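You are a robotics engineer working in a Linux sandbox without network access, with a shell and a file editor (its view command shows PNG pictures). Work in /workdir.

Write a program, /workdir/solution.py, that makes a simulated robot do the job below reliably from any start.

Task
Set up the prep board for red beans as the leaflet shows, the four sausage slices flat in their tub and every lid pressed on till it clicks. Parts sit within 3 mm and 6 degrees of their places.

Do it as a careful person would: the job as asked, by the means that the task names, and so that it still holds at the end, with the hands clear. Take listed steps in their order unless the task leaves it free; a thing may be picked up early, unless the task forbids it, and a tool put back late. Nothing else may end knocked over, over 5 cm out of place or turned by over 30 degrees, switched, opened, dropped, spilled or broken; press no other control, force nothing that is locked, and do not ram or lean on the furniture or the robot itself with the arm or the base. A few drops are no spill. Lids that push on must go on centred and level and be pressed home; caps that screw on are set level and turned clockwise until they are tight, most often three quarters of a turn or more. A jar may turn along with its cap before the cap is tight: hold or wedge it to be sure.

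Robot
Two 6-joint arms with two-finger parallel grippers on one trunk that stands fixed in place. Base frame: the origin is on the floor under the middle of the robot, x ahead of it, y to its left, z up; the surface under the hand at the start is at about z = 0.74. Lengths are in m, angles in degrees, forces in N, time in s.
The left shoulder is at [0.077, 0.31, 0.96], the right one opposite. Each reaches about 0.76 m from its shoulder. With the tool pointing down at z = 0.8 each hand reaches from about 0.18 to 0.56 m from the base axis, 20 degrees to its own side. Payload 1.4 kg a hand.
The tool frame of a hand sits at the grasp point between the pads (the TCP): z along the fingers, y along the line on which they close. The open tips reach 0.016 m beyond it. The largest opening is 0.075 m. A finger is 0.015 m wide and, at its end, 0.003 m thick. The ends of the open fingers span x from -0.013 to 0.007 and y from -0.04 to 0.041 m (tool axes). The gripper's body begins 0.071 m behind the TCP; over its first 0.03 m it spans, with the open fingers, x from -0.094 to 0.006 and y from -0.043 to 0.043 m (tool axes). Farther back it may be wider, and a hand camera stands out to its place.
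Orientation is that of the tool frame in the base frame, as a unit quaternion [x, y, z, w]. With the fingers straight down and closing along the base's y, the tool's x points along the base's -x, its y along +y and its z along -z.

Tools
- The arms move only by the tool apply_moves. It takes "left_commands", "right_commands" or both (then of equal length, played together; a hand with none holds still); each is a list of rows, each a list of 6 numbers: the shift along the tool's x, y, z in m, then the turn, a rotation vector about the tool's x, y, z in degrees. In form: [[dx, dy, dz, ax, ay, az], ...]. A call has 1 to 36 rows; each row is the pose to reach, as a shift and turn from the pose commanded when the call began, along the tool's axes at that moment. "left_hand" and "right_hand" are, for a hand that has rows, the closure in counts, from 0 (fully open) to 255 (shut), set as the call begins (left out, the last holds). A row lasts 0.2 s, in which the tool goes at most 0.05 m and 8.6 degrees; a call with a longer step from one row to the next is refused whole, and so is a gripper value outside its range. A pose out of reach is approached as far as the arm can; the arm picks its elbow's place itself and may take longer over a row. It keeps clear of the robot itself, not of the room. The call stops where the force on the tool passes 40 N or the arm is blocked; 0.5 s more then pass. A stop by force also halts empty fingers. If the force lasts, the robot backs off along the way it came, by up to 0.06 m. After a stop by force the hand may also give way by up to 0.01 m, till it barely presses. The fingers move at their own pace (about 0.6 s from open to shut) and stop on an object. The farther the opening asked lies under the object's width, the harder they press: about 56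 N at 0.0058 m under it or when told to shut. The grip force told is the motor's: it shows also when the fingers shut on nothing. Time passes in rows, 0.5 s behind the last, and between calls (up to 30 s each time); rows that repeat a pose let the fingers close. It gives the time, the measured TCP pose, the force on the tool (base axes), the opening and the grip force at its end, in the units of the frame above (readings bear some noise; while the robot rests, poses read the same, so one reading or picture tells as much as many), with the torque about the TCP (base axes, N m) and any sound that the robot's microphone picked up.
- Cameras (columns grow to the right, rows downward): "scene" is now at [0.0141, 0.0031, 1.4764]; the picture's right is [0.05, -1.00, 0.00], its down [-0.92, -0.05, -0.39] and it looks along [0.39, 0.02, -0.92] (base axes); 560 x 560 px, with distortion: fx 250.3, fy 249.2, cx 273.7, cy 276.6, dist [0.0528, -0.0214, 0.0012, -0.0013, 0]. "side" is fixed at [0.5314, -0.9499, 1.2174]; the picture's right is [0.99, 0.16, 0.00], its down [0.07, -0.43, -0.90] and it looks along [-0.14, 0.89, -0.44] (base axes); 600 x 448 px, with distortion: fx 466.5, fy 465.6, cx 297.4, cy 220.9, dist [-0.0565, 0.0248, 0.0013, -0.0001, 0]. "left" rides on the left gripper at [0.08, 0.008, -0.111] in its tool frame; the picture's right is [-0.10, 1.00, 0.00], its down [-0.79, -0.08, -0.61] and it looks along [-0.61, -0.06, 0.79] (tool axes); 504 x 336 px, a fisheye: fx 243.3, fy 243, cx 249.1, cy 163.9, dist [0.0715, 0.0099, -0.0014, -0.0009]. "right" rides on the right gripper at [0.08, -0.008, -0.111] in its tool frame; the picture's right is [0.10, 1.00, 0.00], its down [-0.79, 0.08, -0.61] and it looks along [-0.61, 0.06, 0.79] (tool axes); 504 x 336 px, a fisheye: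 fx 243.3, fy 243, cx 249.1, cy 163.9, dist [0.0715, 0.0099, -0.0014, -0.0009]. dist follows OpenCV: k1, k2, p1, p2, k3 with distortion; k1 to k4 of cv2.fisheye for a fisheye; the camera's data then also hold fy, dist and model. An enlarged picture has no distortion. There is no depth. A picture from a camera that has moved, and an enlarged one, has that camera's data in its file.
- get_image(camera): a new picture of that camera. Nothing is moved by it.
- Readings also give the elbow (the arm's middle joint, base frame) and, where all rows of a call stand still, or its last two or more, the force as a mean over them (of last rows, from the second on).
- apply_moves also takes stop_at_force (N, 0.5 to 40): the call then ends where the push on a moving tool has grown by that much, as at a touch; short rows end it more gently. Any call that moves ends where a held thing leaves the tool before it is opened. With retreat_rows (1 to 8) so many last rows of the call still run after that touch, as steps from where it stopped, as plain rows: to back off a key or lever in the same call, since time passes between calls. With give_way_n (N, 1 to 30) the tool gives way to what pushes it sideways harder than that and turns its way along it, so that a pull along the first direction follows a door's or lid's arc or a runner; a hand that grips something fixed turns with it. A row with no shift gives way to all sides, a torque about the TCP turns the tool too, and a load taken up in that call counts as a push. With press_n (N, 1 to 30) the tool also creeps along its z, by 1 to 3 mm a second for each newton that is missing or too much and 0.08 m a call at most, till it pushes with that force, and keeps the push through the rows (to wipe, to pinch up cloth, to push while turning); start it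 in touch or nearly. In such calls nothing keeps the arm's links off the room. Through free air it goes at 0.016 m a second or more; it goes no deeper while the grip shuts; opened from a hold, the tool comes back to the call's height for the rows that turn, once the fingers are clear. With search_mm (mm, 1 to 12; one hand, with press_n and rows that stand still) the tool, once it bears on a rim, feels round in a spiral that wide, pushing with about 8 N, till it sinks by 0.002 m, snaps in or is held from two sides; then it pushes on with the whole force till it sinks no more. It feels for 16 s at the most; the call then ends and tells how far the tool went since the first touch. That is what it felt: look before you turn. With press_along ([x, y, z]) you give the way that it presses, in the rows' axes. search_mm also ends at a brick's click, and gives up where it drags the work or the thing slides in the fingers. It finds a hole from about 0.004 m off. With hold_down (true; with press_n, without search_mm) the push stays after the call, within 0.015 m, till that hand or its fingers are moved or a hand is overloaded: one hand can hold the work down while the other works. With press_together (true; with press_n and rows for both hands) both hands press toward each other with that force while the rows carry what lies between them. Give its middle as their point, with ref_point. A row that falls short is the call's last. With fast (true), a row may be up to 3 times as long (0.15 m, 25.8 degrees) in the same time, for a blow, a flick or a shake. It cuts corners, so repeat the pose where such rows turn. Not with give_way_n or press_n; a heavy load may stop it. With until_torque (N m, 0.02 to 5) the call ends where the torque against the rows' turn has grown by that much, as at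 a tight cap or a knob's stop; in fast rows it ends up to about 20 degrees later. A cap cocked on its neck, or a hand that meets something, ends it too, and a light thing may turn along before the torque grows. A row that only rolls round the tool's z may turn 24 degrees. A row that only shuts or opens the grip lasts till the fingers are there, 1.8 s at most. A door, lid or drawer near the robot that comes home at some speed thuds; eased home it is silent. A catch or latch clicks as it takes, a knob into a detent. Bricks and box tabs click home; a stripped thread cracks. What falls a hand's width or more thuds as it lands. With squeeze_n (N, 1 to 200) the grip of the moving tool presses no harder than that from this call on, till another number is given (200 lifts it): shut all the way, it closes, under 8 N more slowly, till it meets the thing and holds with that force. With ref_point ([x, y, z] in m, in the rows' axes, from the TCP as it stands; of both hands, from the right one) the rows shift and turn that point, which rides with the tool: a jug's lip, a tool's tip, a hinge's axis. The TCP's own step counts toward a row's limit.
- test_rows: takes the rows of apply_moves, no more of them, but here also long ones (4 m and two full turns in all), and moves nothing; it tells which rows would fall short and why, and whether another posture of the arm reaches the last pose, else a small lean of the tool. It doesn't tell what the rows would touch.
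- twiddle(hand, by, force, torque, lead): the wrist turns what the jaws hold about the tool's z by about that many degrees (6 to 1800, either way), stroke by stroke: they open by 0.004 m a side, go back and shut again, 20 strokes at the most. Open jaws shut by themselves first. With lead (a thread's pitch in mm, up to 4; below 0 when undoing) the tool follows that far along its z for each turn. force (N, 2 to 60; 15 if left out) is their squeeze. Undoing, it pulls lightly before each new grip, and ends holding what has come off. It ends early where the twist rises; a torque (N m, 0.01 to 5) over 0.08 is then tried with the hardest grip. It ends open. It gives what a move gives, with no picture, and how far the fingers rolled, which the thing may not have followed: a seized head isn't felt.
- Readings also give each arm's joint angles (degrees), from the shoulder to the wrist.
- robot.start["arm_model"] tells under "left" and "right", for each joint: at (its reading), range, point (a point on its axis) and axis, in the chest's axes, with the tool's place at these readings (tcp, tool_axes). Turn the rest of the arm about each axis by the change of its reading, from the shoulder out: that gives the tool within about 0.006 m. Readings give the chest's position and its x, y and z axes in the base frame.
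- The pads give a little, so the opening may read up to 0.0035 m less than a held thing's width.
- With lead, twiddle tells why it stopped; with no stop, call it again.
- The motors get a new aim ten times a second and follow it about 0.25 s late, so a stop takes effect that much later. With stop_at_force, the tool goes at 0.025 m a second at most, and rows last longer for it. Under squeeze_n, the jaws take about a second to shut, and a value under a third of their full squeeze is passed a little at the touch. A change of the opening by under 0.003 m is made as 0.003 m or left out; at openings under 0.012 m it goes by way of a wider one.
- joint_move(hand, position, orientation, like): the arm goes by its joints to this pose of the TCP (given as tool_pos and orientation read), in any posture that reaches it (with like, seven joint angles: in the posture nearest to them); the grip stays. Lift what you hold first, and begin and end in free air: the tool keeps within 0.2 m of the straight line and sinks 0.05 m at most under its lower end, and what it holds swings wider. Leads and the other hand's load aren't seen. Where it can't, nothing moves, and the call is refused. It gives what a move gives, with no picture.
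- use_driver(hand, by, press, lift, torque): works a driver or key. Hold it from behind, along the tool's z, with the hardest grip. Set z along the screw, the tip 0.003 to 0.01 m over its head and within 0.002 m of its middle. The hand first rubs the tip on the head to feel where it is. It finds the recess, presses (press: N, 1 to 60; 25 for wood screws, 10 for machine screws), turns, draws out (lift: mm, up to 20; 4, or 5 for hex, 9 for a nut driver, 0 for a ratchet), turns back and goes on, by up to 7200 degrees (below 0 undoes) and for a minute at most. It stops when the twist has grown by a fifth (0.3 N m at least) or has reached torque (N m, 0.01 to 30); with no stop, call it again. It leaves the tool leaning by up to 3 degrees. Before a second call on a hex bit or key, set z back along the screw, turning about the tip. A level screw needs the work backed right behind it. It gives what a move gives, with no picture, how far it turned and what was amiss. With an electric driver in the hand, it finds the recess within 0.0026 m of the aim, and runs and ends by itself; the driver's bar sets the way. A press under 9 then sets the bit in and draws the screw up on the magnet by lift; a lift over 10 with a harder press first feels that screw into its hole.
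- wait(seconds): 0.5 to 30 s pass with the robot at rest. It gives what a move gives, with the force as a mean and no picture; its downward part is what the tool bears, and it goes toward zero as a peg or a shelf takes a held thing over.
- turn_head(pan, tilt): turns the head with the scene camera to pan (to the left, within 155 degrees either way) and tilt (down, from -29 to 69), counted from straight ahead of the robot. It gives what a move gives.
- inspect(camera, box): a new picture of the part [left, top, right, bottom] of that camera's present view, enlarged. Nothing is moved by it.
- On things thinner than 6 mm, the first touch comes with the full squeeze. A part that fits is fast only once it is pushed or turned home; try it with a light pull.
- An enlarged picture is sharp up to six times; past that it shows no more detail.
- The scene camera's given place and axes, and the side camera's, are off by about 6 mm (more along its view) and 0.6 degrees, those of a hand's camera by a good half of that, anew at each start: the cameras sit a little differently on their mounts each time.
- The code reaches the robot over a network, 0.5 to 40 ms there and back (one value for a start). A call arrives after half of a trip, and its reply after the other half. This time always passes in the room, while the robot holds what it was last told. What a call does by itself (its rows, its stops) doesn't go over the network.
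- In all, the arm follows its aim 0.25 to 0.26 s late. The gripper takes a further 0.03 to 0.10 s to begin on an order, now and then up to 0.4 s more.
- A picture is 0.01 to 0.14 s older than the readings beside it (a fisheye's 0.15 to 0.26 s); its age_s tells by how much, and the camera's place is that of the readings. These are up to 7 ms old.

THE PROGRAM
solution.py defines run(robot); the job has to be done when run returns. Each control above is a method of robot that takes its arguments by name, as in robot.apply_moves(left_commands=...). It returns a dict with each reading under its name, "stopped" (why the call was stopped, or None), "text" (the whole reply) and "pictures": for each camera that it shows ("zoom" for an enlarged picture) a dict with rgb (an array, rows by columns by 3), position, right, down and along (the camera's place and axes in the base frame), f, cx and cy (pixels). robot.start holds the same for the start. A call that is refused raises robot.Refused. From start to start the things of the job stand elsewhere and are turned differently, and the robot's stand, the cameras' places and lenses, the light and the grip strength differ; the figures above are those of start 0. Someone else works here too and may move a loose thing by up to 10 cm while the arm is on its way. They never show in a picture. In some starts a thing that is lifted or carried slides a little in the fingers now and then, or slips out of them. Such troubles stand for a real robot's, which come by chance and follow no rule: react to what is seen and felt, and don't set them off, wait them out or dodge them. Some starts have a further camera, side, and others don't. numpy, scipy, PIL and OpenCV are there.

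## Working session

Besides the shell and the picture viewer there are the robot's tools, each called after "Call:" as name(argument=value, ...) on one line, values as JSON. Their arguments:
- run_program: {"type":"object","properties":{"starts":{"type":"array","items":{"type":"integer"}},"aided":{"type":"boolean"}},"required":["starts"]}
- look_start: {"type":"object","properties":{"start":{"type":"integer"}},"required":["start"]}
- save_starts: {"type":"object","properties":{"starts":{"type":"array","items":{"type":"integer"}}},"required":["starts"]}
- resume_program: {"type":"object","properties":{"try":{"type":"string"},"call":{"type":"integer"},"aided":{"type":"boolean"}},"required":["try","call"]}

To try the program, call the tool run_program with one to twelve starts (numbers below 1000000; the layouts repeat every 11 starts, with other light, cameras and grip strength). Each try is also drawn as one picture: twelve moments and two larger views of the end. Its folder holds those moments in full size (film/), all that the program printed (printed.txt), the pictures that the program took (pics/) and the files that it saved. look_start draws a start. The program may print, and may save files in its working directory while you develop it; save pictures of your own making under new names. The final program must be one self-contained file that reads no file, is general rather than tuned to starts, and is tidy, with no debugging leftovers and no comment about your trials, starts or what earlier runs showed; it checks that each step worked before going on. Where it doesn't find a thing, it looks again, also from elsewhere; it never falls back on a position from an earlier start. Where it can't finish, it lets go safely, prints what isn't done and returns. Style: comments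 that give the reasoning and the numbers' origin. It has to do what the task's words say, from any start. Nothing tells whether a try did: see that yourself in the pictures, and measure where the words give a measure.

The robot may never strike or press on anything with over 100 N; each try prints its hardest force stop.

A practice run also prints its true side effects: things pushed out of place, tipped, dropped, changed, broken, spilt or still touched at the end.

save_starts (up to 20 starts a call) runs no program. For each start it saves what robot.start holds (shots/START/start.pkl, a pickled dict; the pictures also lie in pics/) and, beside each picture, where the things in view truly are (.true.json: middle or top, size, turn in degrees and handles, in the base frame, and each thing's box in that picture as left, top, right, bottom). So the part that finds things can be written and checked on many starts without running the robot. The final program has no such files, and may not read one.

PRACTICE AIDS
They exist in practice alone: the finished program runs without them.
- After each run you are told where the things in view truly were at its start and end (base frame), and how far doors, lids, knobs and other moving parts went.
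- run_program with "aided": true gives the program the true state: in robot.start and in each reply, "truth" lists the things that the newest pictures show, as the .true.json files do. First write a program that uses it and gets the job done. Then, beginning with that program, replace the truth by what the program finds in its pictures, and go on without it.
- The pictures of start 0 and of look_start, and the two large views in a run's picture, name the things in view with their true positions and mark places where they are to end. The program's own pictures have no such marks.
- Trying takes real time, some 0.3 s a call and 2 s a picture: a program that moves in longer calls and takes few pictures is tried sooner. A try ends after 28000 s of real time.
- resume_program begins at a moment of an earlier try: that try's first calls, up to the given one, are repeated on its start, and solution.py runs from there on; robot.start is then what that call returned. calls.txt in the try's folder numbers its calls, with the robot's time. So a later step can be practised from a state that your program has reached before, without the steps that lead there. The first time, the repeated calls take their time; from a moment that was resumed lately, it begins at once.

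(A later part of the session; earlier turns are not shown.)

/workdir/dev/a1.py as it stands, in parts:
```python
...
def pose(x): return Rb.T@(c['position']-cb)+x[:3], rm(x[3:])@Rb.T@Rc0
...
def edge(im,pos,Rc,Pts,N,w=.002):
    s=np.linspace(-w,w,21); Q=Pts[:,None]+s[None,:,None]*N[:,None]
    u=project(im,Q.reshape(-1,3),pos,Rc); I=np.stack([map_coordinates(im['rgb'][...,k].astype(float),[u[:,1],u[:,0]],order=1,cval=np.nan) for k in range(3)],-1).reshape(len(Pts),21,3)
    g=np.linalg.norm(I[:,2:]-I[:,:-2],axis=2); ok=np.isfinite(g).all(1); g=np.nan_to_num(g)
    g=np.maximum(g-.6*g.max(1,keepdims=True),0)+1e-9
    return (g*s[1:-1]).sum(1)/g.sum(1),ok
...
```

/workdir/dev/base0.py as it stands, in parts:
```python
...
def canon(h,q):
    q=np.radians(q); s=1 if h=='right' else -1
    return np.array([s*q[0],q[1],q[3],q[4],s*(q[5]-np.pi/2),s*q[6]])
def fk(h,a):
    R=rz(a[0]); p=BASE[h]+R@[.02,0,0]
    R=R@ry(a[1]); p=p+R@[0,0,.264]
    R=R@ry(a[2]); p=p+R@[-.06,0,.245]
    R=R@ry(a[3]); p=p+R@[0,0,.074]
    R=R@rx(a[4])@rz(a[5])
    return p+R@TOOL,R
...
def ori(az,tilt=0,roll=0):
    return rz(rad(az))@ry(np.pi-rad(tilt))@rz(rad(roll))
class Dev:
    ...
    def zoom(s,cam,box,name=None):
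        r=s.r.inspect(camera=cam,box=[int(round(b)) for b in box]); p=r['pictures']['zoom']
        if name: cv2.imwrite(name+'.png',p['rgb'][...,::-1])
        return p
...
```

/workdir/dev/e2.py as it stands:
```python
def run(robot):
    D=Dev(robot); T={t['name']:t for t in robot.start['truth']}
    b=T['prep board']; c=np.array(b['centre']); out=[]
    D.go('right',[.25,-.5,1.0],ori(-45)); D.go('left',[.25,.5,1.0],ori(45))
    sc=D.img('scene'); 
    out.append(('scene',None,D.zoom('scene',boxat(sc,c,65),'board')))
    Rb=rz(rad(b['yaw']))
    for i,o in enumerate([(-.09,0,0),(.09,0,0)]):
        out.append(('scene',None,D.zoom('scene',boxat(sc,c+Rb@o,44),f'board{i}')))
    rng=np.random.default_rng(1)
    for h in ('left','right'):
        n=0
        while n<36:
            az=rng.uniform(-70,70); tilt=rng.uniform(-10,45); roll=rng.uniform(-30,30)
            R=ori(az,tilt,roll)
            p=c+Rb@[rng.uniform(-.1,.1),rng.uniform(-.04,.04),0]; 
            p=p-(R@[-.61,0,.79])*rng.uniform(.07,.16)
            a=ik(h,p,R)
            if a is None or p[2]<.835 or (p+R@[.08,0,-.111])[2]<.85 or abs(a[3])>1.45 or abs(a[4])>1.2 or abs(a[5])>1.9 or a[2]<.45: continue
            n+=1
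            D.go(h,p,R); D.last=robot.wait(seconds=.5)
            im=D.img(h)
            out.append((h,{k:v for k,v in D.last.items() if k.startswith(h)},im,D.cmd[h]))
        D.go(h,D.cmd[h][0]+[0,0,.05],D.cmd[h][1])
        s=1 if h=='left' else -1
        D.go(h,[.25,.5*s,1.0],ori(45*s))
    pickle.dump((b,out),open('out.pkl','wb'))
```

View /workdir/pics/a.png

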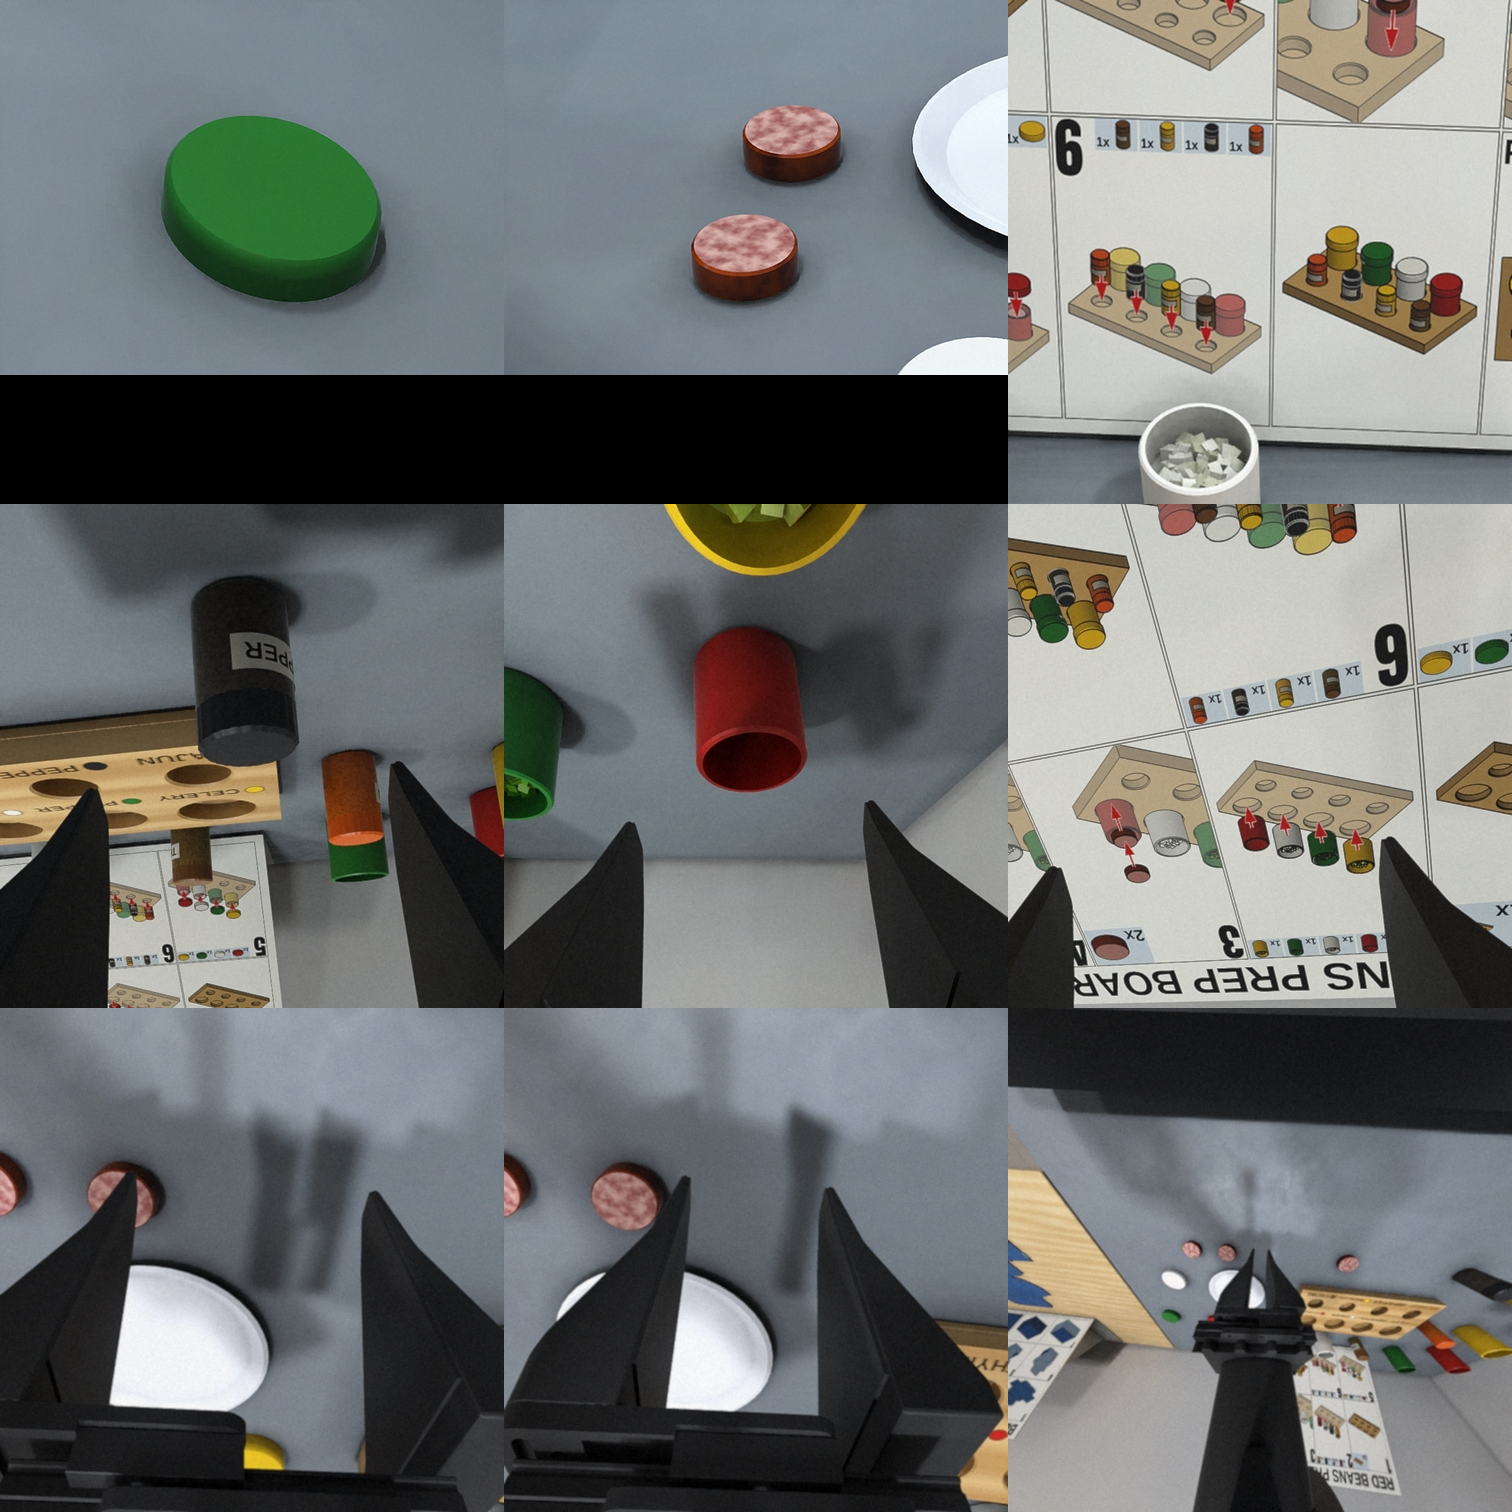

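```bash
cd /workdir/dev && cat > a2.py <<'EOF'
from base0 import *
import json,glob
def cam(f):
    c=json.load(open(f)); return {k:(np.array(v) if isinstance(v,list) else v) for k,v in c.items()}
fs=sorted(glob.glob('../runs/003_start0/pics/*zoom.json'))
def back(c,uv,p,R,ax,val):
    Rc=np.array([c['right'],c['down'],c['along']]).T
    d=R.T@Rc@[(uv[0]-c['cx'])/c['f'],(uv[1]-c['cy'])/c['f'],1]; o=R.T@(c['position']-p)
    return np.round((o+d*(val-o[ax])/d[ax])*1e3,1)
p=np.array([.3494,-.35,.9503]); c=cam(fs[1])
for uv,y in [((263,382),-.04),((297,386),-.04),((360,338),-.045),((420,298),-.05),((480,278),-.055),((560,272),-.058),((566,246),-.058),((252,205),-.058),((252,172),-.058),((540,122),-.043),((292,120),-.043)]: print(uv,back(c,uv,p,ori(0),1,y))
c=cam(fs[0]); print('camera cube')
for uv in [(192,158),(216,141),(235,162),(212,182),(340,178),(345,95),(410,95),(425,175),(495,182),(510,90),(455,72)]: print(uv,back(c,uv,p,ori(0),1,-.008))
c=cam(fs[3]); print('front')
for uv in [(190,340),(198,346),(142,135),(197,140),(402,384),(408,385),(436,178),(492,190),(465,270)]: print(uv,back(c,uv,p,ori(0,0,-90),0,.007))
out=pickle.load(open('../runs/005_start0/out.pkl','rb'))
for k,pts in (('f0',[(133,166),(371,184),(125,176),(380,185),(134,200),(108,400),(361,215),(360,440),(0,330),(504,322),(418,245),(85,228)]),('f110',[(183,169),(324,180)])):
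    w,im,z,(p,R)=out[k]; print(k,w,z['f'],z['cx'],z['cy'],R.T@(z['position']-p),R.T@np.array([z['right'],z['down'],z['along']]).T)
    for uv in pts: print(uv,back(z,uv,p,R,0,.007),back(z,uv,p,R,1,w/2*(1 if uv[0]>250 else -1)))
print({k:v for k,v in out['full'].items() if k in('f','cx','cy')},{k:v for k,v in out['tub'].items() if k in('f','cx','cy')})
for h in('left','right'):
  A=[]
  for s in range(20):
    d=pickle.load(open(f'../shots/{s}/start.pkl','rb')); p,R=fk(h,canon(h,d[h+'_joint angles'])); z=d['pictures'][h]
    A.append(np.r_[R.T@(z['position']-p),(R.T@np.array([z['right'],z['down'],z['along']]).T).T.ravel()])
  print(h,np.mean(A,0),np.std(A,0))
EOF
python3 a2.py
```

```text
(263, 382) [  4.1 -40.   13.3]
(297, 386) [ -7.9 -40.   13.9]
(360, 338) [-32.3 -45.   -8.2]
(420, 298) [-54.3 -50.  -26.3]
(480, 278) [-75.3 -55.  -36.7]
(560, 272) [-101.5  -58.   -41.7]
(566, 246) [-103.4  -58.   -50.6]
(252, 205) [ -2.4 -58.  -58.3]
(252, 172) [ -3.2 -58.  -69.4]
(540, 122) [-92.8 -43.  -85.5]
(292, 120) [-12.7 -43.  -82.1]
camera cube
(192, 158) [  83.7   -8.  -133.7]
(216, 141) [  62.3   -8.  -147.6]
(235, 162) [  48.4   -8.  -131.8]
(212, 182) [  69.2   -8.  -115.2]
(340, 178) [ -35.8   -8.  -122.3]
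(345, 95) [ -41.9   -8.  -184.2]
(410, 95) [ -90.5   -8.  -185.2]
(425, 175) [-102.2   -8.  -127.1]
(495, 182) [-155.4   -8.  -123.8]
(510, 90) [-162.8   -8.  -190.2]
(455, 72) [-123.1   -8.  -201.7]
front
(190, 340) [ 7.  41.5 14.9]
(198, 346) [ 7.  38.7 17.1]
(142, 135) [  7.   52.2 -62.1]
(197, 140) [  7.   32.5 -61.3]
(402, 384) [  7.  -36.8  26.7]
(408, 385) [  7.  -39.   26.9]
(436, 178) [  7.  -51.2 -52.2]
(492, 190) [  7.  -70.5 -49. ]
(465, 270) [  7.  -60.7 -19.1]
f0 0.075 457.6 249.6 216.3 [ 0.0809 -0.0079 -0.1112] [[ 0.0962 -0.7867 -0.6097]
 [ 0.9954  0.076   0.0591]
 [-0.0002 -0.6126  0.7904]]
(133, 166) [  7.  -35.3   4.6] [  1.  -37.5  14. ]
(371, 184) [ 7.  36.6  5.4] [ 5.4 37.5  7.9]
(125, 176) [  7.  -36.4  -1. ] [  4.2 -37.5   3.2]
(380, 185) [ 7.  39.3  5.3] [ 9.9 37.5  0.7]
(134, 200) [  7.  -31.7 -12.1] [-11.  -37.5  12.1]
(108, 400) [  7.  -24.8 -69. ] [-48.6 -37.5 -37.3]
(361, 215) [  7.   30.2 -10.9] [-7.1 37.5  8.2]
(360, 440) [  7.   17.7 -73.8] [-50.1  37.5 -44.9]
(0, 330) [  7.  -48.  -56.1] [ 26.3 -37.5 -70.5]
(504, 322) [  7.   55.2 -46.2] [ 27.8  37.5 -64.4]
(418, 245) [  7.   43.1 -22. ] [ 15.1  37.5 -31.8]
(85, 228) [  7.  -40.9 -24.9] [ 14.7 -37.5 -33.9]
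f110 0.043 457.6 249.6 216.3 [ 0.081  -0.0079 -0.1111] [[ 0.0958 -0.7862 -0.6105]
 [ 0.9954  0.0758  0.0587]
 [ 0.0001 -0.6132  0.7899]]
(183, 169) [  7.  -20.7   5.1] [  2.3 -21.5  12.4]
(324, 180) [ 7.  21.9  5.4] [ 8.  21.5  3.8]
{'f': 117.5, 'cx': 251.8, 'cy': 251.8} {'f': 438.0, 'cx': 249.6, 'cy': 367.6}
left [ 0.0806  0.0082 -0.111  -0.0972  0.9953 -0.0001 -0.7871 -0.0769 -0.6121 -0.6092 -0.0595  0.7908] [0.001  0.0011 0.0002 0.0012 0.0001 0.0011 0.0006 0.0012 0.0007 0.0008 0.0011 0.0006]
right [ 0.0803 -0.0079 -0.111   0.0976  0.9952 -0.0001 -0.7871  0.0771 -0.612  -0.6091  0.0598  0.7908] [0.0003 0.0003 0.0001 0.0014 0.0001 0.0012 0.0008 0.0012 0.0009 0.001  0.0014 0.0007]
```

```bash
mkdir -p /workdir/src && cd /workdir/src && cat > s1_geom.py <<'EOF'
import copy
import itertools
import math

import cv2
import numpy as np
from scipy.spatial.transform import Rotation

# ---------------------------------------------------------------------------
# Geometry
# ---------------------------------------------------------------------------

DEG = math.pi / 180
UP = np.array([0.0, 0.0, 1.0])
TABLE_Z = 0.74


def rot_x(a):
    c, s = math.cos(a), math.sin(a)
    return np.array([[1, 0, 0], [0, c, -s], [0, s, c]])


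def rot_y(a):
    c, s = math.cos(a), math.sin(a)
    return np.array([[c, 0, s], [0, 1, 0], [-s, 0, c]])


def rot_z(a):
    c, s = math.cos(a), math.sin(a)
    return np.array([[c, -s, 0], [s, c, 0], [0, 0, 1]])


def rot(vector):
    return cv2.Rodrigues(np.asarray(vector, float))[0]


def rotvec(matrix):
    return Rotation.from_matrix(matrix).as_rotvec()


def norm(v):
    return np.linalg.norm(v, axis=-1)


def unit(v):
    return v / (norm(v)[..., None] + 1e-12)


def wrap(angle):
    return (angle + math.pi) % (2 * math.pi) - math.pi


def swing(a, b):
    """The shortest rotation that turns the unit vector a into b."""
    axis = np.cross(a, b)
    return rot(unit(axis) * math.atan2(norm(axis), a @ b))


class Pose:
    """A frame: its origin p and its axes, the columns of R."""

    def __init__(self, p=(0, 0, 0), R=None):
        self.p = np.array(p, float)
        self.R = np.eye(3) if R is None else np.array(R, float)

    def __matmul__(self, other):
        return Pose(self.p + self.R @ other.p, self.R @ other.R)

    def inverse(self):
        return Pose(-self.R.T @ self.p, self.R.T)

    def world(self, points):
        return np.asarray(points) @ self.R.T + self.p

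    def local(self, points):
        return (np.asarray(points) - self.p) @ self.R

    def shifted(self, shift):
        return Pose(self.p + shift, self.R)

    def nudged(self, step):
        """Shifted by step[:3] and turned about its origin by step[3:], in the outer axes."""
        return Pose(self.p + step[:3], rot(step[3:]) @ self.R)

    def step_to(self, other):
        return np.r_[other.p - self.p, rotvec(other.R @ self.R.T)]

    def toward(self, other, share):
        return self.nudged(self.step_to(other) * share)

    @property
    def lean(self):
        """The angle between its z axis and the vertical."""
        return math.acos(min(1.0, max(-1.0, self.R[2, 2])))


EOF
cat > s2_vision.py <<'EOF'
# ---------------------------------------------------------------------------
# Pictures
# ---------------------------------------------------------------------------

# Colours (RGB) of the surfaces in neutral light. Only their differences are
# used, as the direction in which the colour changes across an outline.
COLOURS = {
    'table': (118, 128, 142), 'wood': (215, 178, 120), 'wood side': (105, 85, 55),
    'recess wall': (115, 82, 48), 'recess floor': (170, 138, 100),
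    'red': (175, 35, 38), 'green': (38, 120, 50), 'yellow': (220, 185, 45),
    'white': (225, 228, 234), 'orange': (222, 98, 35), 'black': (40, 41, 48),
    'brown': (130, 90, 58), 'meat': (200, 135, 135), 'casing': (135, 48, 30),
    'finger': (25, 25, 28),
}
# Shading changes brightness but hardly hue, so brightness counts for less.
TONE_AXES = np.array([[0.3, 0.3, 0.3], [0.71, -0.71, 0], [0.41, 0.41, -0.82]])
SIDE_SHADE = 0.72  # upright faces are that much darker than tops


def tone(rgb):
    """Log colour: exposure and colour cast cancel in differences of it."""
    return np.log(np.asarray(rgb, np.float32) + 12) @ TONE_AXES.T.astype(np.float32)


def tone_of(colour, shade=1.0):
    return tone(np.array(COLOURS[colour]) * shade)


class View:
    """One picture with its lens and the pose of its camera."""

    def __init__(self, picture, pose=None):
        self.rgb = np.ascontiguousarray(picture['rgb'])
        self.size = np.array(self.rgb.shape[1::-1])
        self.focal = np.array([picture['f'], picture.get('fy', picture['f'])])
        self.centre = np.array([picture['cx'], picture['cy']])
        self.model = picture.get('model')
        self.dist = picture.get('dist')
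        axes = np.array([picture['right'], picture['down'], picture['along']]).T
        self.stated = Pose(picture['position'], Rotation.from_matrix(axes).as_matrix())
        self.pose = pose or self.stated
        self.smooth = cv2.GaussianBlur(self.rgb.astype(np.float32), (0, 0), 0.7)
        self.tones = tone(self.smooth)
        self.usable = np.ones(self.rgb.shape[:2], np.float32)

    def project(self, points):
        c = self.pose.local(points)
        if self.model == 'fisheye':
            r = norm(c[..., :2]) + 1e-12
            t = np.arctan2(r, c[..., 2])
            bent = t * (1 + sum(k * t ** (2 * i + 2) for i, k in enumerate(self.dist)))
            xy = c[..., :2] * (np.where(t < 1.5, bent, 3.0) / r)[..., None]
        else:
            xy = c[..., :2] / np.maximum(c[..., 2:], 1e-3)
            if self.model == 'radial':
                k1, k2, p1, p2, k3 = self.dist
                x, y = xy[..., 0], xy[..., 1]
                r2 = np.minimum(x * x + y * y, 2.5)
                gain = 1 + k1 * r2 + k2 * r2 ** 2 + k3 * r2 ** 3
                xy = np.stack([x * gain + 2 * p1 * x * y + p2 * (r2 + 2 * x * x),
                               y * gain + p1 * (r2 + 2 * y * y) + 2 * p2 * x * y], -1)
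        return xy * self.focal + self.centre

    def on_plane(self, pixels, z):
        """Where the rays through pixels of an undistorted picture meet the height z."""
        xy = (np.asarray(pixels, float) - self.centre) / self.focal
        rays = np.concatenate([xy, np.ones_like(xy[..., :1])], -1) @ self.pose.R.T
        return self.pose.p + rays * ((z - self.pose.p[2]) / np.minimum(rays[..., 2:], -1e-3))

    def sample(self, image, pixels):
        """Values of an image of this picture's size at pixels; zero outside of it."""
        flat = np.clip(pixels, -1e4, 1e4).reshape(-1, 2).astype(np.float32)
        count = len(flat)
        # cv2.remap takes its points as rows of limited length.
        grid = np.zeros((count // 1024 + 1, 1024, 2), np.float32)
        grid.reshape(-1, 2)[:count] = flat
        values = cv2.remap(image, grid, None, cv2.INTER_LINEAR, borderValue=0)
        return values.reshape(-1, *image.shape[2:])[:count].reshape(
            *pixels.shape[:-1], *image.shape[2:])

    def hide(self, points, margin):
        """Leaves the convex hull of these points, and margin pixels round it, unused."""
        pixels = np.clip(self.project(points), -3000, 3000).astype(np.int32)
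        hull = cv2.convexHull(pixels)
        cv2.fillConvexPoly(self.usable, hull, 0)
        cv2.polylines(self.usable, [hull], True, 0, max(1, int(2 * margin)))


# ---------------------------------------------------------------------------
# The things and their outlines
# ---------------------------------------------------------------------------

class Edges:
    """Points on outlines, each with its tangent, its outward normal and the
    tones on its inner and outer side (NaN: whatever lies behind)."""

    def __init__(self, points, tangents, normals, inner, outer=None):
        shape = np.shape(points)
        self.points = np.array(points, float)
        self.tangents = np.broadcast_to(tangents, shape).astype(float)
        self.normals = np.broadcast_to(normals, shape).astype(float)
        self.inner = np.broadcast_to(inner, shape).astype(float)
        self.outer = np.broadcast_to(np.nan if outer is None else outer, shape).astype(float)

    def fields(self):
        return self.points, self.tangents, self.normals, self.inner, self.outer

    def __getitem__(self, keep):
        return Edges(*(f[keep] for f in self.fields()))

    def placed(self, pose):
        return Edges(pose.world(self.points), self.tangents @ pose.R.T,
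                     self.normals @ pose.R.T, self.inner, self.outer)

    @staticmethod
    def join(parts):
        return Edges(*(np.concatenate(f) for f in zip(*(p.fields() for p in parts))))


def ring(count):
    """Unit radials and tangents round the z axis."""
    a = (np.arange(count) + 0.5) * 2 * math.pi / count
    radial = np.c_[np.cos(a), np.sin(a), np.zeros(count)]
    return radial, np.cross(UP, radial)


def line(a, b, count, trim=0.06):
    share = np.linspace(trim, 1 - trim, count)[:, None]
    return np.asarray(a) * (1 - share) + np.asarray(b) * share


def slab(origin, direction, low, high):
    """The stretch of origin + t * direction that lies between low and high."""
    direction = np.where(np.abs(direction) < 1e-12, 1e-12, direction)
    a, b = (low - origin) / direction, (high - origin) / direction
    return np.minimum(a, b), np.maximum(a, b)


# Radius, height and the radius of the rounded edges, measured in enlarged pictures.
SHAPES = {
    'tub': (0.027, 0.060, 0.0008), 'jar': (0.018, 0.056, 0.001),
    'lid': (0.030, 0.014, 0.002), 'slice': (0.019, 0.012, 0.0015),
    'plate': (0.075, 0.012, 0.001),
}
TUB_BORE = 0.0243


class Part:
    """A round thing. Its pose is that of the middle of its underside."""

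    def __init__(self, kind, colour, pose):
        self.kind, self.colour, self.pose = kind, colour, pose
        self.radius, self.height, self.rounding = SHAPES[kind]
        self.top_tone = tone_of(colour)
        self.side_tone = tone_of('casing' if kind == 'slice' else colour, SIDE_SHADE)

    def __str__(self):
        return 'sausage slice' if self.kind == 'slice' else f'{self.colour} {self.kind}'

    @property
    def top(self):
        return self.pose.world([0, 0, self.height])

    @property
    def middle(self):
        return self.pose.world([0, 0, self.height / 2])

    def crossing(self, starts, directions, grow=0.0):
        """Where the lines starts + t * directions enter and leave it."""
        o, d = self.pose.local(starts), directions @ self.pose.R
        a = (d[:, :2] ** 2).sum(1) + 1e-12
        b = (o[:, :2] * d[:, :2]).sum(1)
        disc = b * b - a * ((o[:, :2] ** 2).sum(1) - (self.radius + grow) ** 2)
        root = np.sqrt(np.maximum(disc, 0))
        low, high = slab(o[:, 2], d[:, 2], -grow, self.height + grow)
        enter, leave = np.maximum((-b - root) / a, low), np.minimum((-b + root) / a, high)
        return enter, np.where(disc > 0, leave, enter - 1)

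    def edges(self, eye):
        e = self.pose.local(eye)
        radial, tangent = ring(48)
        facing = radial @ e > self.radius
        parts = []
        for z, outward in ((self.height, 1), (0.0, -1)):
            # A rounded edge is a torus: its outline lies beside its core,
            # square to the line of sight.
            core = radial * (self.radius - self.rounding) + UP * (z - outward * self.rounding)
            normal = unit(np.cross(tangent, e - core))
            normal *= np.sign(((radial + outward * UP) * normal).sum(1))[:, None]
            end_seen = outward * (e[2] - z) > 0
            top_seen = end_seen and outward > 0 and self.kind != 'slice'
            parts.append(Edges(core + normal * self.rounding, tangent, normal,
                               self.top_tone if top_seen else self.side_tone)[facing != end_seen])
        reach = norm(e[:2])
        if reach > self.radius * 1.05:
            for sign in (1, -1):
                side = rot_z(math.atan2(e[1], e[0]) + sign * math.acos(self.radius / reach))[:, 0]
                foot = side * self.radius
                parts.append(Edges(line(foot, foot + UP * self.height, int(self.height / 0.004), 0.15),
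                                   UP, side, self.side_tone))
        if e[2] > self.height + 0.01:
            if self.kind == 'tub':
                parts.append(Edges(radial * TUB_BORE + UP * self.height, tangent, radial,
                                   tone_of(self.colour, 0.6), self.top_tone))
            if self.kind == 'slice':
                parts.append(Edges(radial * (self.radius - self.rounding) + UP * self.height,
                                   tangent, radial, self.top_tone, self.side_tone)[facing])
        return Edges.join(parts).placed(self.pose)


class Board:
    """The prep board. Its pose is that of the middle of its top face; x runs
    along its rows as the leaflet reads, y from the jars' row to the tubs'.
    The measures come from a rectified picture of it."""

    kind = 'board'
    HALF = np.array([0.165, 0.082])
    THICKNESS = 0.022
    DEPTH = 0.014
    CHAMFER = 0.0015
    COLUMNS = (-0.12, -0.04, 0.04, 0.12)
    # Each row: its y, its recesses' radius, the y of its colour dots, the leaflet's colours.
    ROWS = {'tub': (0.042, 0.0278, -0.002, ('yellow', 'green', 'white', 'red')),
            'jar': (-0.036, 0.0188, -0.069, ('orange', 'black', 'yellow', 'brown'))}
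    DOT_OFFSET, DOT_RADIUS = -0.0295, 0.006

    def __init__(self, pose):
        self.pose = pose
        self.top_tone, self.side_tone = tone_of('wood'), tone_of('wood side')

    def __str__(self):
        return 'prep board'

    def seat(self, part):
        """The middle of the floor of the part's recess."""
        y, _, _, colours = self.ROWS[part.kind]
        return self.pose.world([self.COLUMNS[colours.index(part.colour)], y, -self.DEPTH])

    def crossing(self, starts, directions, grow=0.0):
        low, high = slab(self.pose.local(starts), directions @ self.pose.R,
                         np.r_[-self.HALF, -self.THICKNESS] - grow, np.r_[self.HALF, 0] + grow)
        return low.max(1), high.min(1)

    def edges(self, eye):
        e = self.pose.local(eye)
        parts = []
        corners = [np.r_[self.HALF * s, 0] for s in ((1, 1), (-1, 1), (-1, -1), (1, -1))]
        for a, b in zip(corners, corners[1:] + corners[:1]):
            along = unit(b - a)
            out = np.cross(along, UP)
            points = line(a, b, int(norm(b - a) / 0.006), 0.02)
            side_shown = (e - a) @ out / e[2]
            if side_shown < -0.03:
                parts.append(Edges(points, along, out, self.top_tone))
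            elif side_shown > 0.15:
                parts.append(Edges(points, along, out, self.top_tone, self.side_tone))
                parts.append(Edges(points[::2] - UP * self.THICKNESS, along, out, self.side_tone))
        radial, tangent = ring(32)
        dot_radial, dot_tangent = ring(10)
        for y, radius, dot_y, colours in self.ROWS.values():
            for x, colour in zip(self.COLUMNS, colours):
                centre = np.array([x, y, 0])
                bore = centre + radial * radius - UP * self.CHAMFER
                slope = ((e - bore) * radial).sum(1) / e[2]
                parts.append(Edges(bore, tangent, radial, tone_of('recess wall'),
                                   self.top_tone)[slope < -0.15])
                # On the near side the chamfer's lower edge is the outline up to
                # a view of 45 degrees, then its upper edge.
                near = np.where(slope[:, None] > 1, bore + (radial + UP) * self.CHAMFER, bore)
                parts.append(Edges(near, tangent, radial, tone_of('recess floor'),
                                   self.top_tone)[slope > 0.15])
                dot = np.array([x + self.DOT_OFFSET, dot_y, 0]) + dot_radial * self.DOT_RADIUS
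                parts.append(Edges(dot, dot_tangent, dot_radial, tone_of(colour), self.top_tone))
        return Edges.join(parts).placed(self.pose)


def visible_edges(thing, others, eye):
    """The thing's outline without what the others hide, and with what lies behind it."""
    edges = thing.edges(eye)
    to_eye = unit(eye - edges.points)
    keep = np.ones(len(to_eye), bool)
    behind = np.tile(tone_of('table'), (len(keep), 1))
    nearest = np.full(len(keep), -np.inf)
    for other in others:
        if other is thing:
            continue
        # A thing that stands on another is not hidden by it, hence the shrunk board.
        enter, leave = other.crossing(edges.points, to_eye, -0.001 if other.kind == 'board' else 0.001)
        hit = leave > enter
        keep &= ~(hit & (leave > 0.003))
        backdrop = hit & (leave > nearest)
        behind[backdrop] = other.top_tone
        nearest[backdrop] = leave[backdrop]
    edges.outer = np.where(np.isnan(edges.outer), behind, edges.outer)
    return edges[keep & (norm(edges.inner - edges.outer) > 0.1)]


# ---------------------------------------------------------------------------
# Fitting outlines to a picture
# ---------------------------------------------------------------------------

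class Trace:
    """The outlines of some things as a view should show them."""

    def __init__(self, view, things, others):
        self.view = view
        parts = [visible_edges(t, others, view.pose.p) for t in things]
        edges = Edges.join(parts)
        owner = np.concatenate([np.full(len(p.points), i) for i, p in enumerate(parts)])
        self.expected = np.bincount(owner, minlength=len(things))
        pixels = view.project(edges.points)
        shown = ((pixels > -15) & (pixels < view.size + 15)).all(1)
        edges, self.owner, self.pixels = edges[shown], owner[shown], pixels[shown]
        self.points = edges.points
        moved = np.stack([view.project(self.points + 1e-4 * axis) for axis in np.eye(3)], -1)
        jacobian = (moved - self.pixels[..., None]) / 1e-4
        along = unit(np.einsum('nij,nj->ni', jacobian, edges.tangents))
        across = along[:, ::-1] * [1, -1]
        outward = np.einsum('ni,nij,nj->n', across, jacobian, edges.normals)
        self.across = across * np.where(outward < 0, -1, 1)[:, None]
        # How far an edge moves across itself in the picture as its point moves in space.
        self.gain = np.einsum('ni,nij->nj', self.across, jacobian)
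        contrast = edges.inner - edges.outer
        self.direction = unit(contrast)
        self.contrast = np.clip(norm(contrast), 0.25, 0.6)

    def best_shift(self, reach):
        """The shift of all outlines, within reach pixels, that lays them best on the picture."""
        view = self.view
        step = max(1.0, reach / 12)
        tones = cv2.GaussianBlur(view.tones, (0, 0), 0.7 * step)
        grid = np.arange(-12, 13) * reach / 12
        shifts = np.stack(np.meshgrid(grid, grid), -1).reshape(-1, 2)
        pick = slice(None, None, len(self.pixels) // 400 + 1)
        at = self.pixels[pick] + shifts[:, None]
        gap = self.across[pick] * (1.2 * step + 1)
        change = view.sample(tones, at - gap) - view.sample(tones, at + gap)
        usable = view.sample(view.usable, at - gap) * view.sample(view.usable, at + gap) > 0.99
        response = (change * self.direction[pick]).sum(-1)
        stray = norm(change - response[..., None] * self.direction[pick])
        score = np.clip((response - 0.5 * stray) / self.contrast[pick], 0, 1)
        total = np.where(usable, score, 0.15).sum(1) * (1 - 0.1 * (norm(shifts) / reach) ** 2)
        return shifts[np.argmax(total)]

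    def measure(self, reach):
        """For each point: how far out the picture's edge lies (pixels), how
        clear that edge is (0 to 1), and whether the point is in view at all."""
        view = self.view
        pitch, half = 0.5, 3
        count = int(reach / pitch) + 2 * half
        offsets = np.arange(-count, count + 1) * pitch
        at = self.pixels[:, None] + offsets[:, None] * self.across[:, None]
        usable = view.sample(view.usable, at) > 0.99
        usable = usable[:, :-2 * half] & usable[:, 2 * half:]
        tones, colours = view.sample(view.tones, at), view.sample(view.smooth, at)
        change = tones[:, :-2 * half] - tones[:, 2 * half:]
        offsets = offsets[half:-half]
        response = np.einsum('nkc,nc->nk', change, self.direction)
        stray = norm(change - response[..., None] * self.direction[:, None])
        response = np.maximum(response - 0.3 * stray, 0) * usable / self.contrast[:, None]
        liking = np.sqrt(response) * np.exp(-0.5 * (offsets / (1.2 * reach)) ** 2)
        peak = (response[:, 1:-1] >= response[:, :-2]) & (response[:, 1:-1] >= response[:, 2:])
        liking[:, 1:-1] *= peak
        best = np.argmax(liking[:, half:-half], 1) + half
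        rows = np.arange(len(best))
        # The edge is found in log colour, but placed in plain colour, where blur doesn't shift it.
        window = best[:, None] + np.arange(-half, half + 1)
        slope = (colours[:, :-2 * half] - colours[:, 2 * half:])[rows[:, None], window]
        strength = np.einsum('nkc,nc->nk', slope, unit(slope[:, half]))
        strength = np.maximum(strength - 0.65 * strength.max(1, keepdims=True), 0) + 1e-9
        found = (strength * offsets[window]).sum(1) / strength.sum(1)
        clear = np.clip((response[rows, best] - 0.1) / 0.35, 0, 1) * (liking[rows, best] > 0)
        clear *= usable[rows[:, None], window].all(1)
        return found, clear, usable[:, len(offsets) // 2]


def spread(shift, turn):
    """A pose's covariance from its standard deviations along and about the base axes."""
    sigmas = np.r_[np.broadcast_to(shift, 3), np.broadcast_to(turn, 3)]
    return np.diag(np.maximum(sigmas, 1e-6) ** 2)


def on_table(shift, yaw=0.0):
    return spread((shift, shift, 0), (0, 0, yaw))


FIXED = spread(0, 0)


class Fit:
    """Moves the view's camera and the things till their outlines lie on the picture.

    doubts gives the covariance of each thing's pose, camera_doubt that of the
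    camera's. They start up to reach (an angle) from where they belong. Afterwards
    support tells for each thing the share of its outline in view that lies on an
    edge, and seen the share of it that is in view."""

    def __init__(self, view, doubts, others, camera_doubt=FIXED, reach=1.5 * DEG):
        self.view, self.things, self.others = view, list(doubts), others
        self.movers = [view] + self.things
        self.priors = [m.pose for m in self.movers]
        self.stiffness = [np.linalg.inv(d) for d in [camera_doubt] + list(doubts.values())]
        pixels = reach * view.focal[0]
        if pixels > 7:
            trace = self.trace()
            if len(trace.pixels):
                found = trace.across @ trace.best_shift(pixels)
                self.solve(trace, found, np.ones(len(found)), 20.0)
        for window in (max(6.0, 0.4 * pixels), max(4.0, 0.2 * pixels), 3.0, 2.0, 2.0):
            trace = self.trace()
            found, clear, in_view = trace.measure(window)
            left = self.solve(trace, found, clear, 0.3 * window)
        count = len(self.things)
        on_edge = np.bincount(trace.owner, (clear > 0.2) & (np.abs(left) < 1.2), count)
        shown = np.bincount(trace.owner, in_view, count)
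        self.support = dict(zip(self.things, on_edge / np.maximum(shown, 8)))
        self.seen = dict(zip(self.things, shown / np.maximum(trace.expected, 1)))
        self.points_on_edge = int(on_edge.sum())
        self.overall = on_edge.sum() / max(shown.sum(), 1)

    def trace(self):
        return Trace(self.view, self.things, self.others)

    def solve(self, trace, found, clear, tolerance):
        """One robust Gauss-Newton step; returns what is left of each edge's offset."""
        size = 6 * len(self.movers)
        jacobian = np.zeros((len(found), size))
        stiffness, pull = np.zeros((size, size)), np.zeros(size)
        for i, mover in enumerate(self.movers):
            rows, sign = (slice(None), -1) if i == 0 else (trace.owner == i - 1, 1)
            block = slice(6 * i, 6 * i + 6)
            gain = sign * trace.gain[rows]
            jacobian[rows, block] = np.c_[gain, np.cross(trace.points[rows] - mover.pose.p, gain)]
            stiffness[block, block] = self.stiffness[i]
            pull[block] = self.stiffness[i] @ mover.pose.step_to(self.priors[i])
        left = found
        for scale in (2.0, 1.4, 1.0, 1.0):
            # Neighbouring points err together, so each counts as if a whole pixel uncertain.
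            weighted = jacobian.T * (clear / (1 + (left / (scale * tolerance)) ** 2))
            information = weighted @ jacobian + stiffness
            step = np.linalg.solve(information, weighted @ found + pull)
            left = found - jacobian @ step
        for i, mover in enumerate(self.movers):
            mover.pose = mover.pose.nudged(step[6 * i:6 * i + 6])
        covariance = np.linalg.inv(information)
        self.doubt = {m: covariance[6 * i:6 * i + 6, 6 * i:6 * i + 6]
                      for i, m in enumerate(self.movers)}
        return left


EOF
cat > s3_arm.py <<'EOF'
# ---------------------------------------------------------------------------
# The arms' build
# ---------------------------------------------------------------------------

SIDES = {'left': 1, 'right': -1}
# Link lengths from robot.start['arm_model'], turned back to the upright pose.
SHOULDER_OFFSET, UPPER_ARM, FOREARM, WRIST = 0.02, 0.264, np.array([-0.06, 0, 0.245]), 0.074
TOOL = np.array([0.044, 0, 0.1663])
# Joint ranges in the angles used here, in which both arms are alike.
JOINT_LOW = np.array([-148, -88, 2, -88, -88, -118]) * DEG
JOINT_HIGH = np.array([148, 118, 175, 88, 88, 118]) * DEG
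FULL_OPENING = 0.075
TIP = 0.016  # the fingertips reach that far beyond the TCP


def arm_base(side):
    return np.array([0.06, 0.3 * SIDES[side], 0.96])


def joint_angles(side, reading):
    q, mirror = np.radians(reading), -SIDES[side]
    return np.array([mirror * q[0], q[1], q[3], q[4], mirror * (q[5] - math.pi / 2), mirror * q[6]])


def arm_frames(side, q):
    """The frames of the six links, each at its joint, and the tool's."""
    steps = (((SHOULDER_OFFSET, 0, 0), rot_y), ((0, 0, UPPER_ARM), rot_y), (FOREARM, rot_y),
             ((0, 0, WRIST), rot_x), ((0, 0, 0), rot_z))
    frames = [Pose(arm_base(side), rot_z(q[0]))]
    for (offset, turn), angle in zip(steps, q[1:]):
        frames.append(frames[-1] @ Pose(offset, turn(angle)))
    return frames + [frames[-1] @ Pose(TOOL)]


def solve_arm(side, tool):
    """The joint angles (elbow up) that give this tool pose, or None if it is too far."""
    wrist = tool.p - tool.R @ TOOL - arm_base(side)
    heading = math.atan2(wrist[1], wrist[0])
    m = rot_z(-heading) @ tool.R
    pitch = math.atan2(m[0, 2], m[2, 2]) % (2 * math.pi)
    out = math.hypot(wrist[0], wrist[1]) - SHOULDER_OFFSET - WRIST * math.sin(pitch)
    up = wrist[2] - WRIST * math.cos(pitch)
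    forearm = math.hypot(FOREARM[0], FOREARM[2])
    cosine = (out * out + up * up - UPPER_ARM ** 2 - forearm ** 2) / (2 * UPPER_ARM * forearm)
    if abs(cosine) > 1:
        return None
    bend = math.acos(cosine)
    shoulder = math.atan2(out, up) - math.atan2(forearm * math.sin(bend), UPPER_ARM + forearm * cosine)
    elbow = bend + math.atan2(-FOREARM[0], FOREARM[2])
    return np.array([heading, shoulder, elbow, pitch - shoulder - elbow,
                     -math.asin(max(-1.0, min(1.0, m[1, 2]))), math.atan2(m[1, 0], m[1, 1])])


def tool_axes(heading, tilt):
    """Fingers down and closing level, then tipped by tilt toward heading, away from the camera."""
    return rot_z(heading) @ rot_y(math.pi - tilt)


def camera_mount(side):
    """The hand camera's nominal pose in the tool frame."""
    s = SIDES[side]
    axes = np.array([[-0.0974 * s, 0.9952, 0], [-0.7871, -0.077 * s, -0.612],
                     [-0.6091, -0.0596 * s, 0.7908]]).T
    return Pose((0.0803, 0.008 * s, -0.111), Rotation.from_matrix(axes).as_matrix())


# A finger as two convex pieces, by corners (x, thickness, z) in the tool frame.
FINGER_PIECES = (
    ((0.007, 0.003, TIP), (-0.008, 0.003, TIP), (-0.05, 0.012, -0.024),
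     (-0.05, 0.021, -0.07), (0.007, 0.021, -0.07), (0.007, 0.021, -0.055)),
    ((-0.05, 0.012, -0.024), (-0.097, 0.021, -0.04), (-0.097, 0.021, -0.056), (-0.05, 0.021, -0.07)),
)


def hide_gripper(view, tool, opening, margin):
    """Masks the hand in its own camera's picture."""
    pieces = [[(x, y, z) for x in (0.009, -0.095) for y in (-0.045, 0.045) for z in (-0.062, -0.09)]]
    for sign in (1, -1):
        for piece in FINGER_PIECES:
            pieces.append([(x, sign * (opening / 2 + dy), z)
                           for x, thickness, z in piece for dy in (0, thickness)])
    for piece in pieces:
        view.hide(tool.world(piece), margin * view.focal[0])


EOF
cd /workdir/dev && cat > lib.py <<'EOF'
import glob,pickle,json,sys,time
for _f in sorted(glob.glob('/workdir/src/s*.py')): exec(compile(open(_f).read(),_f,'exec'))
np.set_printoptions(precision=4,suppress=True,linewidth=200)
NAMES={'celery tub':('tub','yellow'),'pepper tub':('tub','green'),'onion tub':('tub','white'),'sausage tub':('tub','red'),'cajun seasoning jar':('jar','orange'),'black pepper jar':('jar','black'),'bouillon jar':('jar','yellow'),'thyme jar':('jar','brown'),'thick sausage slice':('slice','meat')}
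def truth_things(s):
    T={}
    for f in glob.glob(f'/workdir/shots/{s}/pics/*.true.json'):
        for t in json.load(open(f))['things']: T[(t['name'],tuple(t['centre']))]=t
    out=[]
    for t in T.values():
        c=np.array(t['centre'])
        if t['name']=='prep board': out.insert(0,Board(Pose(c+[0,0,.011],rot_z(t['yaw']*DEG))))
        elif t['name'] in NAMES: out.append(Part(*NAMES[t['name']],Pose(c-[0,0,t['size'][2]/2])))
    return out
def draw(view,things,others=None,scale=2,reach=2.0):
    im=cv2.resize((view.rgb*(0.6+0.4*view.usable[...,None])).astype(np.uint8),None,fx=scale,fy=scale,interpolation=cv2.INTER_CUBIC)[...,::-1].copy()
    tr=Trace(view,things,others or things); f,c,v=tr.measure(reach)
    for u,ff,cc,vv in zip(tr.pixels,f,c,v):
        if vv: cv2.circle(im,tuple((((u+.5)*scale-.5)*8).astype(int)),8,(255,255,0) if cc>.2 and abs(ff)<1.2 else (255,0,255),-1,shift=3)
    return im
def grid(ims,cols,name):
    h=max(i.shape[0] for i in ims); w=max(i.shape[1] for i in ims); o=np.zeros((h*((len(ims)-1)//cols+1),w*cols,3),np.uint8)
    for k,i in enumerate(ims): o[k//cols*h:k//cols*h+i.shape[0],k%cols*w:k%cols*w+i.shape[1]]=i
    cv2.imwrite(f'/workdir/pics/{name}.png',o)
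EOF
cat > a3.py <<'EOF'
from lib import *
b,out=pickle.load(open('../runs/004_start3/out.pkl','rb'))
T=truth_things(3); T+= [Part('lid','yellow',Pose((.674,-.238,.74))),Part('lid','white',Pose((.444,-.392,.74)))]
v=View(out[0][2]); f=Fit(v,{t:on_table(.0005,.01) for t in T},T,spread(.008,.7*DEG)); print(v.stated.step_to(v.pose),f.overall)
red=Part('lid','red',Pose(v.on_plane([497,366],.754)-UP*.014)); Fit(v,{red:on_table(.01)},T); T.append(red)
ims=[draw(v,T,scale=1.2)]; data=[]; t0=time.time()
for k,(h,rd,im,cmd) in enumerate(out[3:]):
    q=joint_angles(h,rd[h+'_joint angles']); tool=Pose(rd[h+'_tool_pos'],arm_frames(h,q)[-1].R)
    v=View(im); hide_gripper(v,v.stated@camera_mount(h).inverse(),.075,.03)
    TT=copy.deepcopy(T)
    f=Fit(v,{t:on_table(.0005 if t.kind!='board' else 0) for t in TT},TT,spread(.012,3*DEG),reach=8*DEG)
    d=v.stated.step_to(v.pose); sd=np.sqrt(np.diag(f.doubt[v]))
    data.append((h,q,v.stated,v.pose,f.doubt[v],f.overall,f.points_on_edge))
    if k%6==0: print(k,h,np.round(d[:3]*1e3,1),np.round(d[3:]/DEG,1),round(f.overall,2),f.points_on_edge,np.round(sd[:3]*1e3,2),np.round(sd[3:]/DEG,2))
    if k in(0,5,12,39,47): ims.append(draw(v,TT,scale=1.6))
print(time.time()-t0,np.sort([d[5] for d in data])[:12])
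pickle.dump(data,open('cal3.pkl','wb')); grid(ims[1:5],2,'a')
EOF
python3 a3.py
```

```text
[-0.0013  0.0019  0.0055 -0.0018  0.0017  0.002 ] 0.9205816554809844
0 left [ 1.5 -5.6 -0.8] [0.9 0.2 1.2] 0.87 489 [0.48 0.45 0.54] [0.1  0.1  0.06]
6 left [ 6.6  3.3 -2.7] [0.6 0.7 1.5] 0.89 408 [0.42 0.2  0.31] [0.05 0.09 0.05]
12 left [ 3.4 -4.2 -0.3] [1.  0.5 1.3] 0.89 553 [0.37 0.37 0.46] [0.1  0.09 0.05]
18 left [ 4.1 -2.7  1.2] [0.8 0.9 1.1] 0.82 774 [0.23 0.24 0.34] [0.04 0.07 0.04]
24 left [-0.7 -4.6  1.6] [0.7 0.5 1.3] 0.85 535 [0.51 0.28 0.31] [0.07 0.07 0.07]
30 left [ 6.7 -0.6 -1.6] [0.8 0.7 1.1] 0.83 710 [0.27 0.2  0.25] [0.04 0.07 0.04]
36 right [ 6.1 -7.6 -4.7] [-2.1  1.7  1.1] 0.79 446 [0.5  0.85 0.43] [0.17 0.11 0.06]
42 right [ 8.   1.4 -2.9] [-0.7  2.6  0.9] 0.75 324 [0.92 0.85 0.59] [0.13 0.14 0.09]
48 right [11.2 -6.4  0.4] [-1.6  2.   1. ] 0.8 504 [0.74 0.36 0.8 ] [0.05 0.16 0.05]
54 right [ 9.  -3.4 -1. ] [-1.4  2.8  0.9] 0.81 511 [0.61 0.89 0.71] [0.1  0.11 0.1 ]
60 right [ 9.1  0.4 -4. ] [-1.8  2.8  1.1] 0.65 529 [0.75 0.52 0.51] [0.08 0.11 0.06]
66 right [ 9.4 -0.1 -2.2] [-1.2  2.9  1.1] 0.84 406 [0.83 1.22 0.96] [0.19 0.14 0.11]
19.605945825576782 [0.5979 0.6178 0.6258 0.6308 0.6361 0.6402 0.6467 0.6612 0.7015 0.7033 0.7174 0.728 ]
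```

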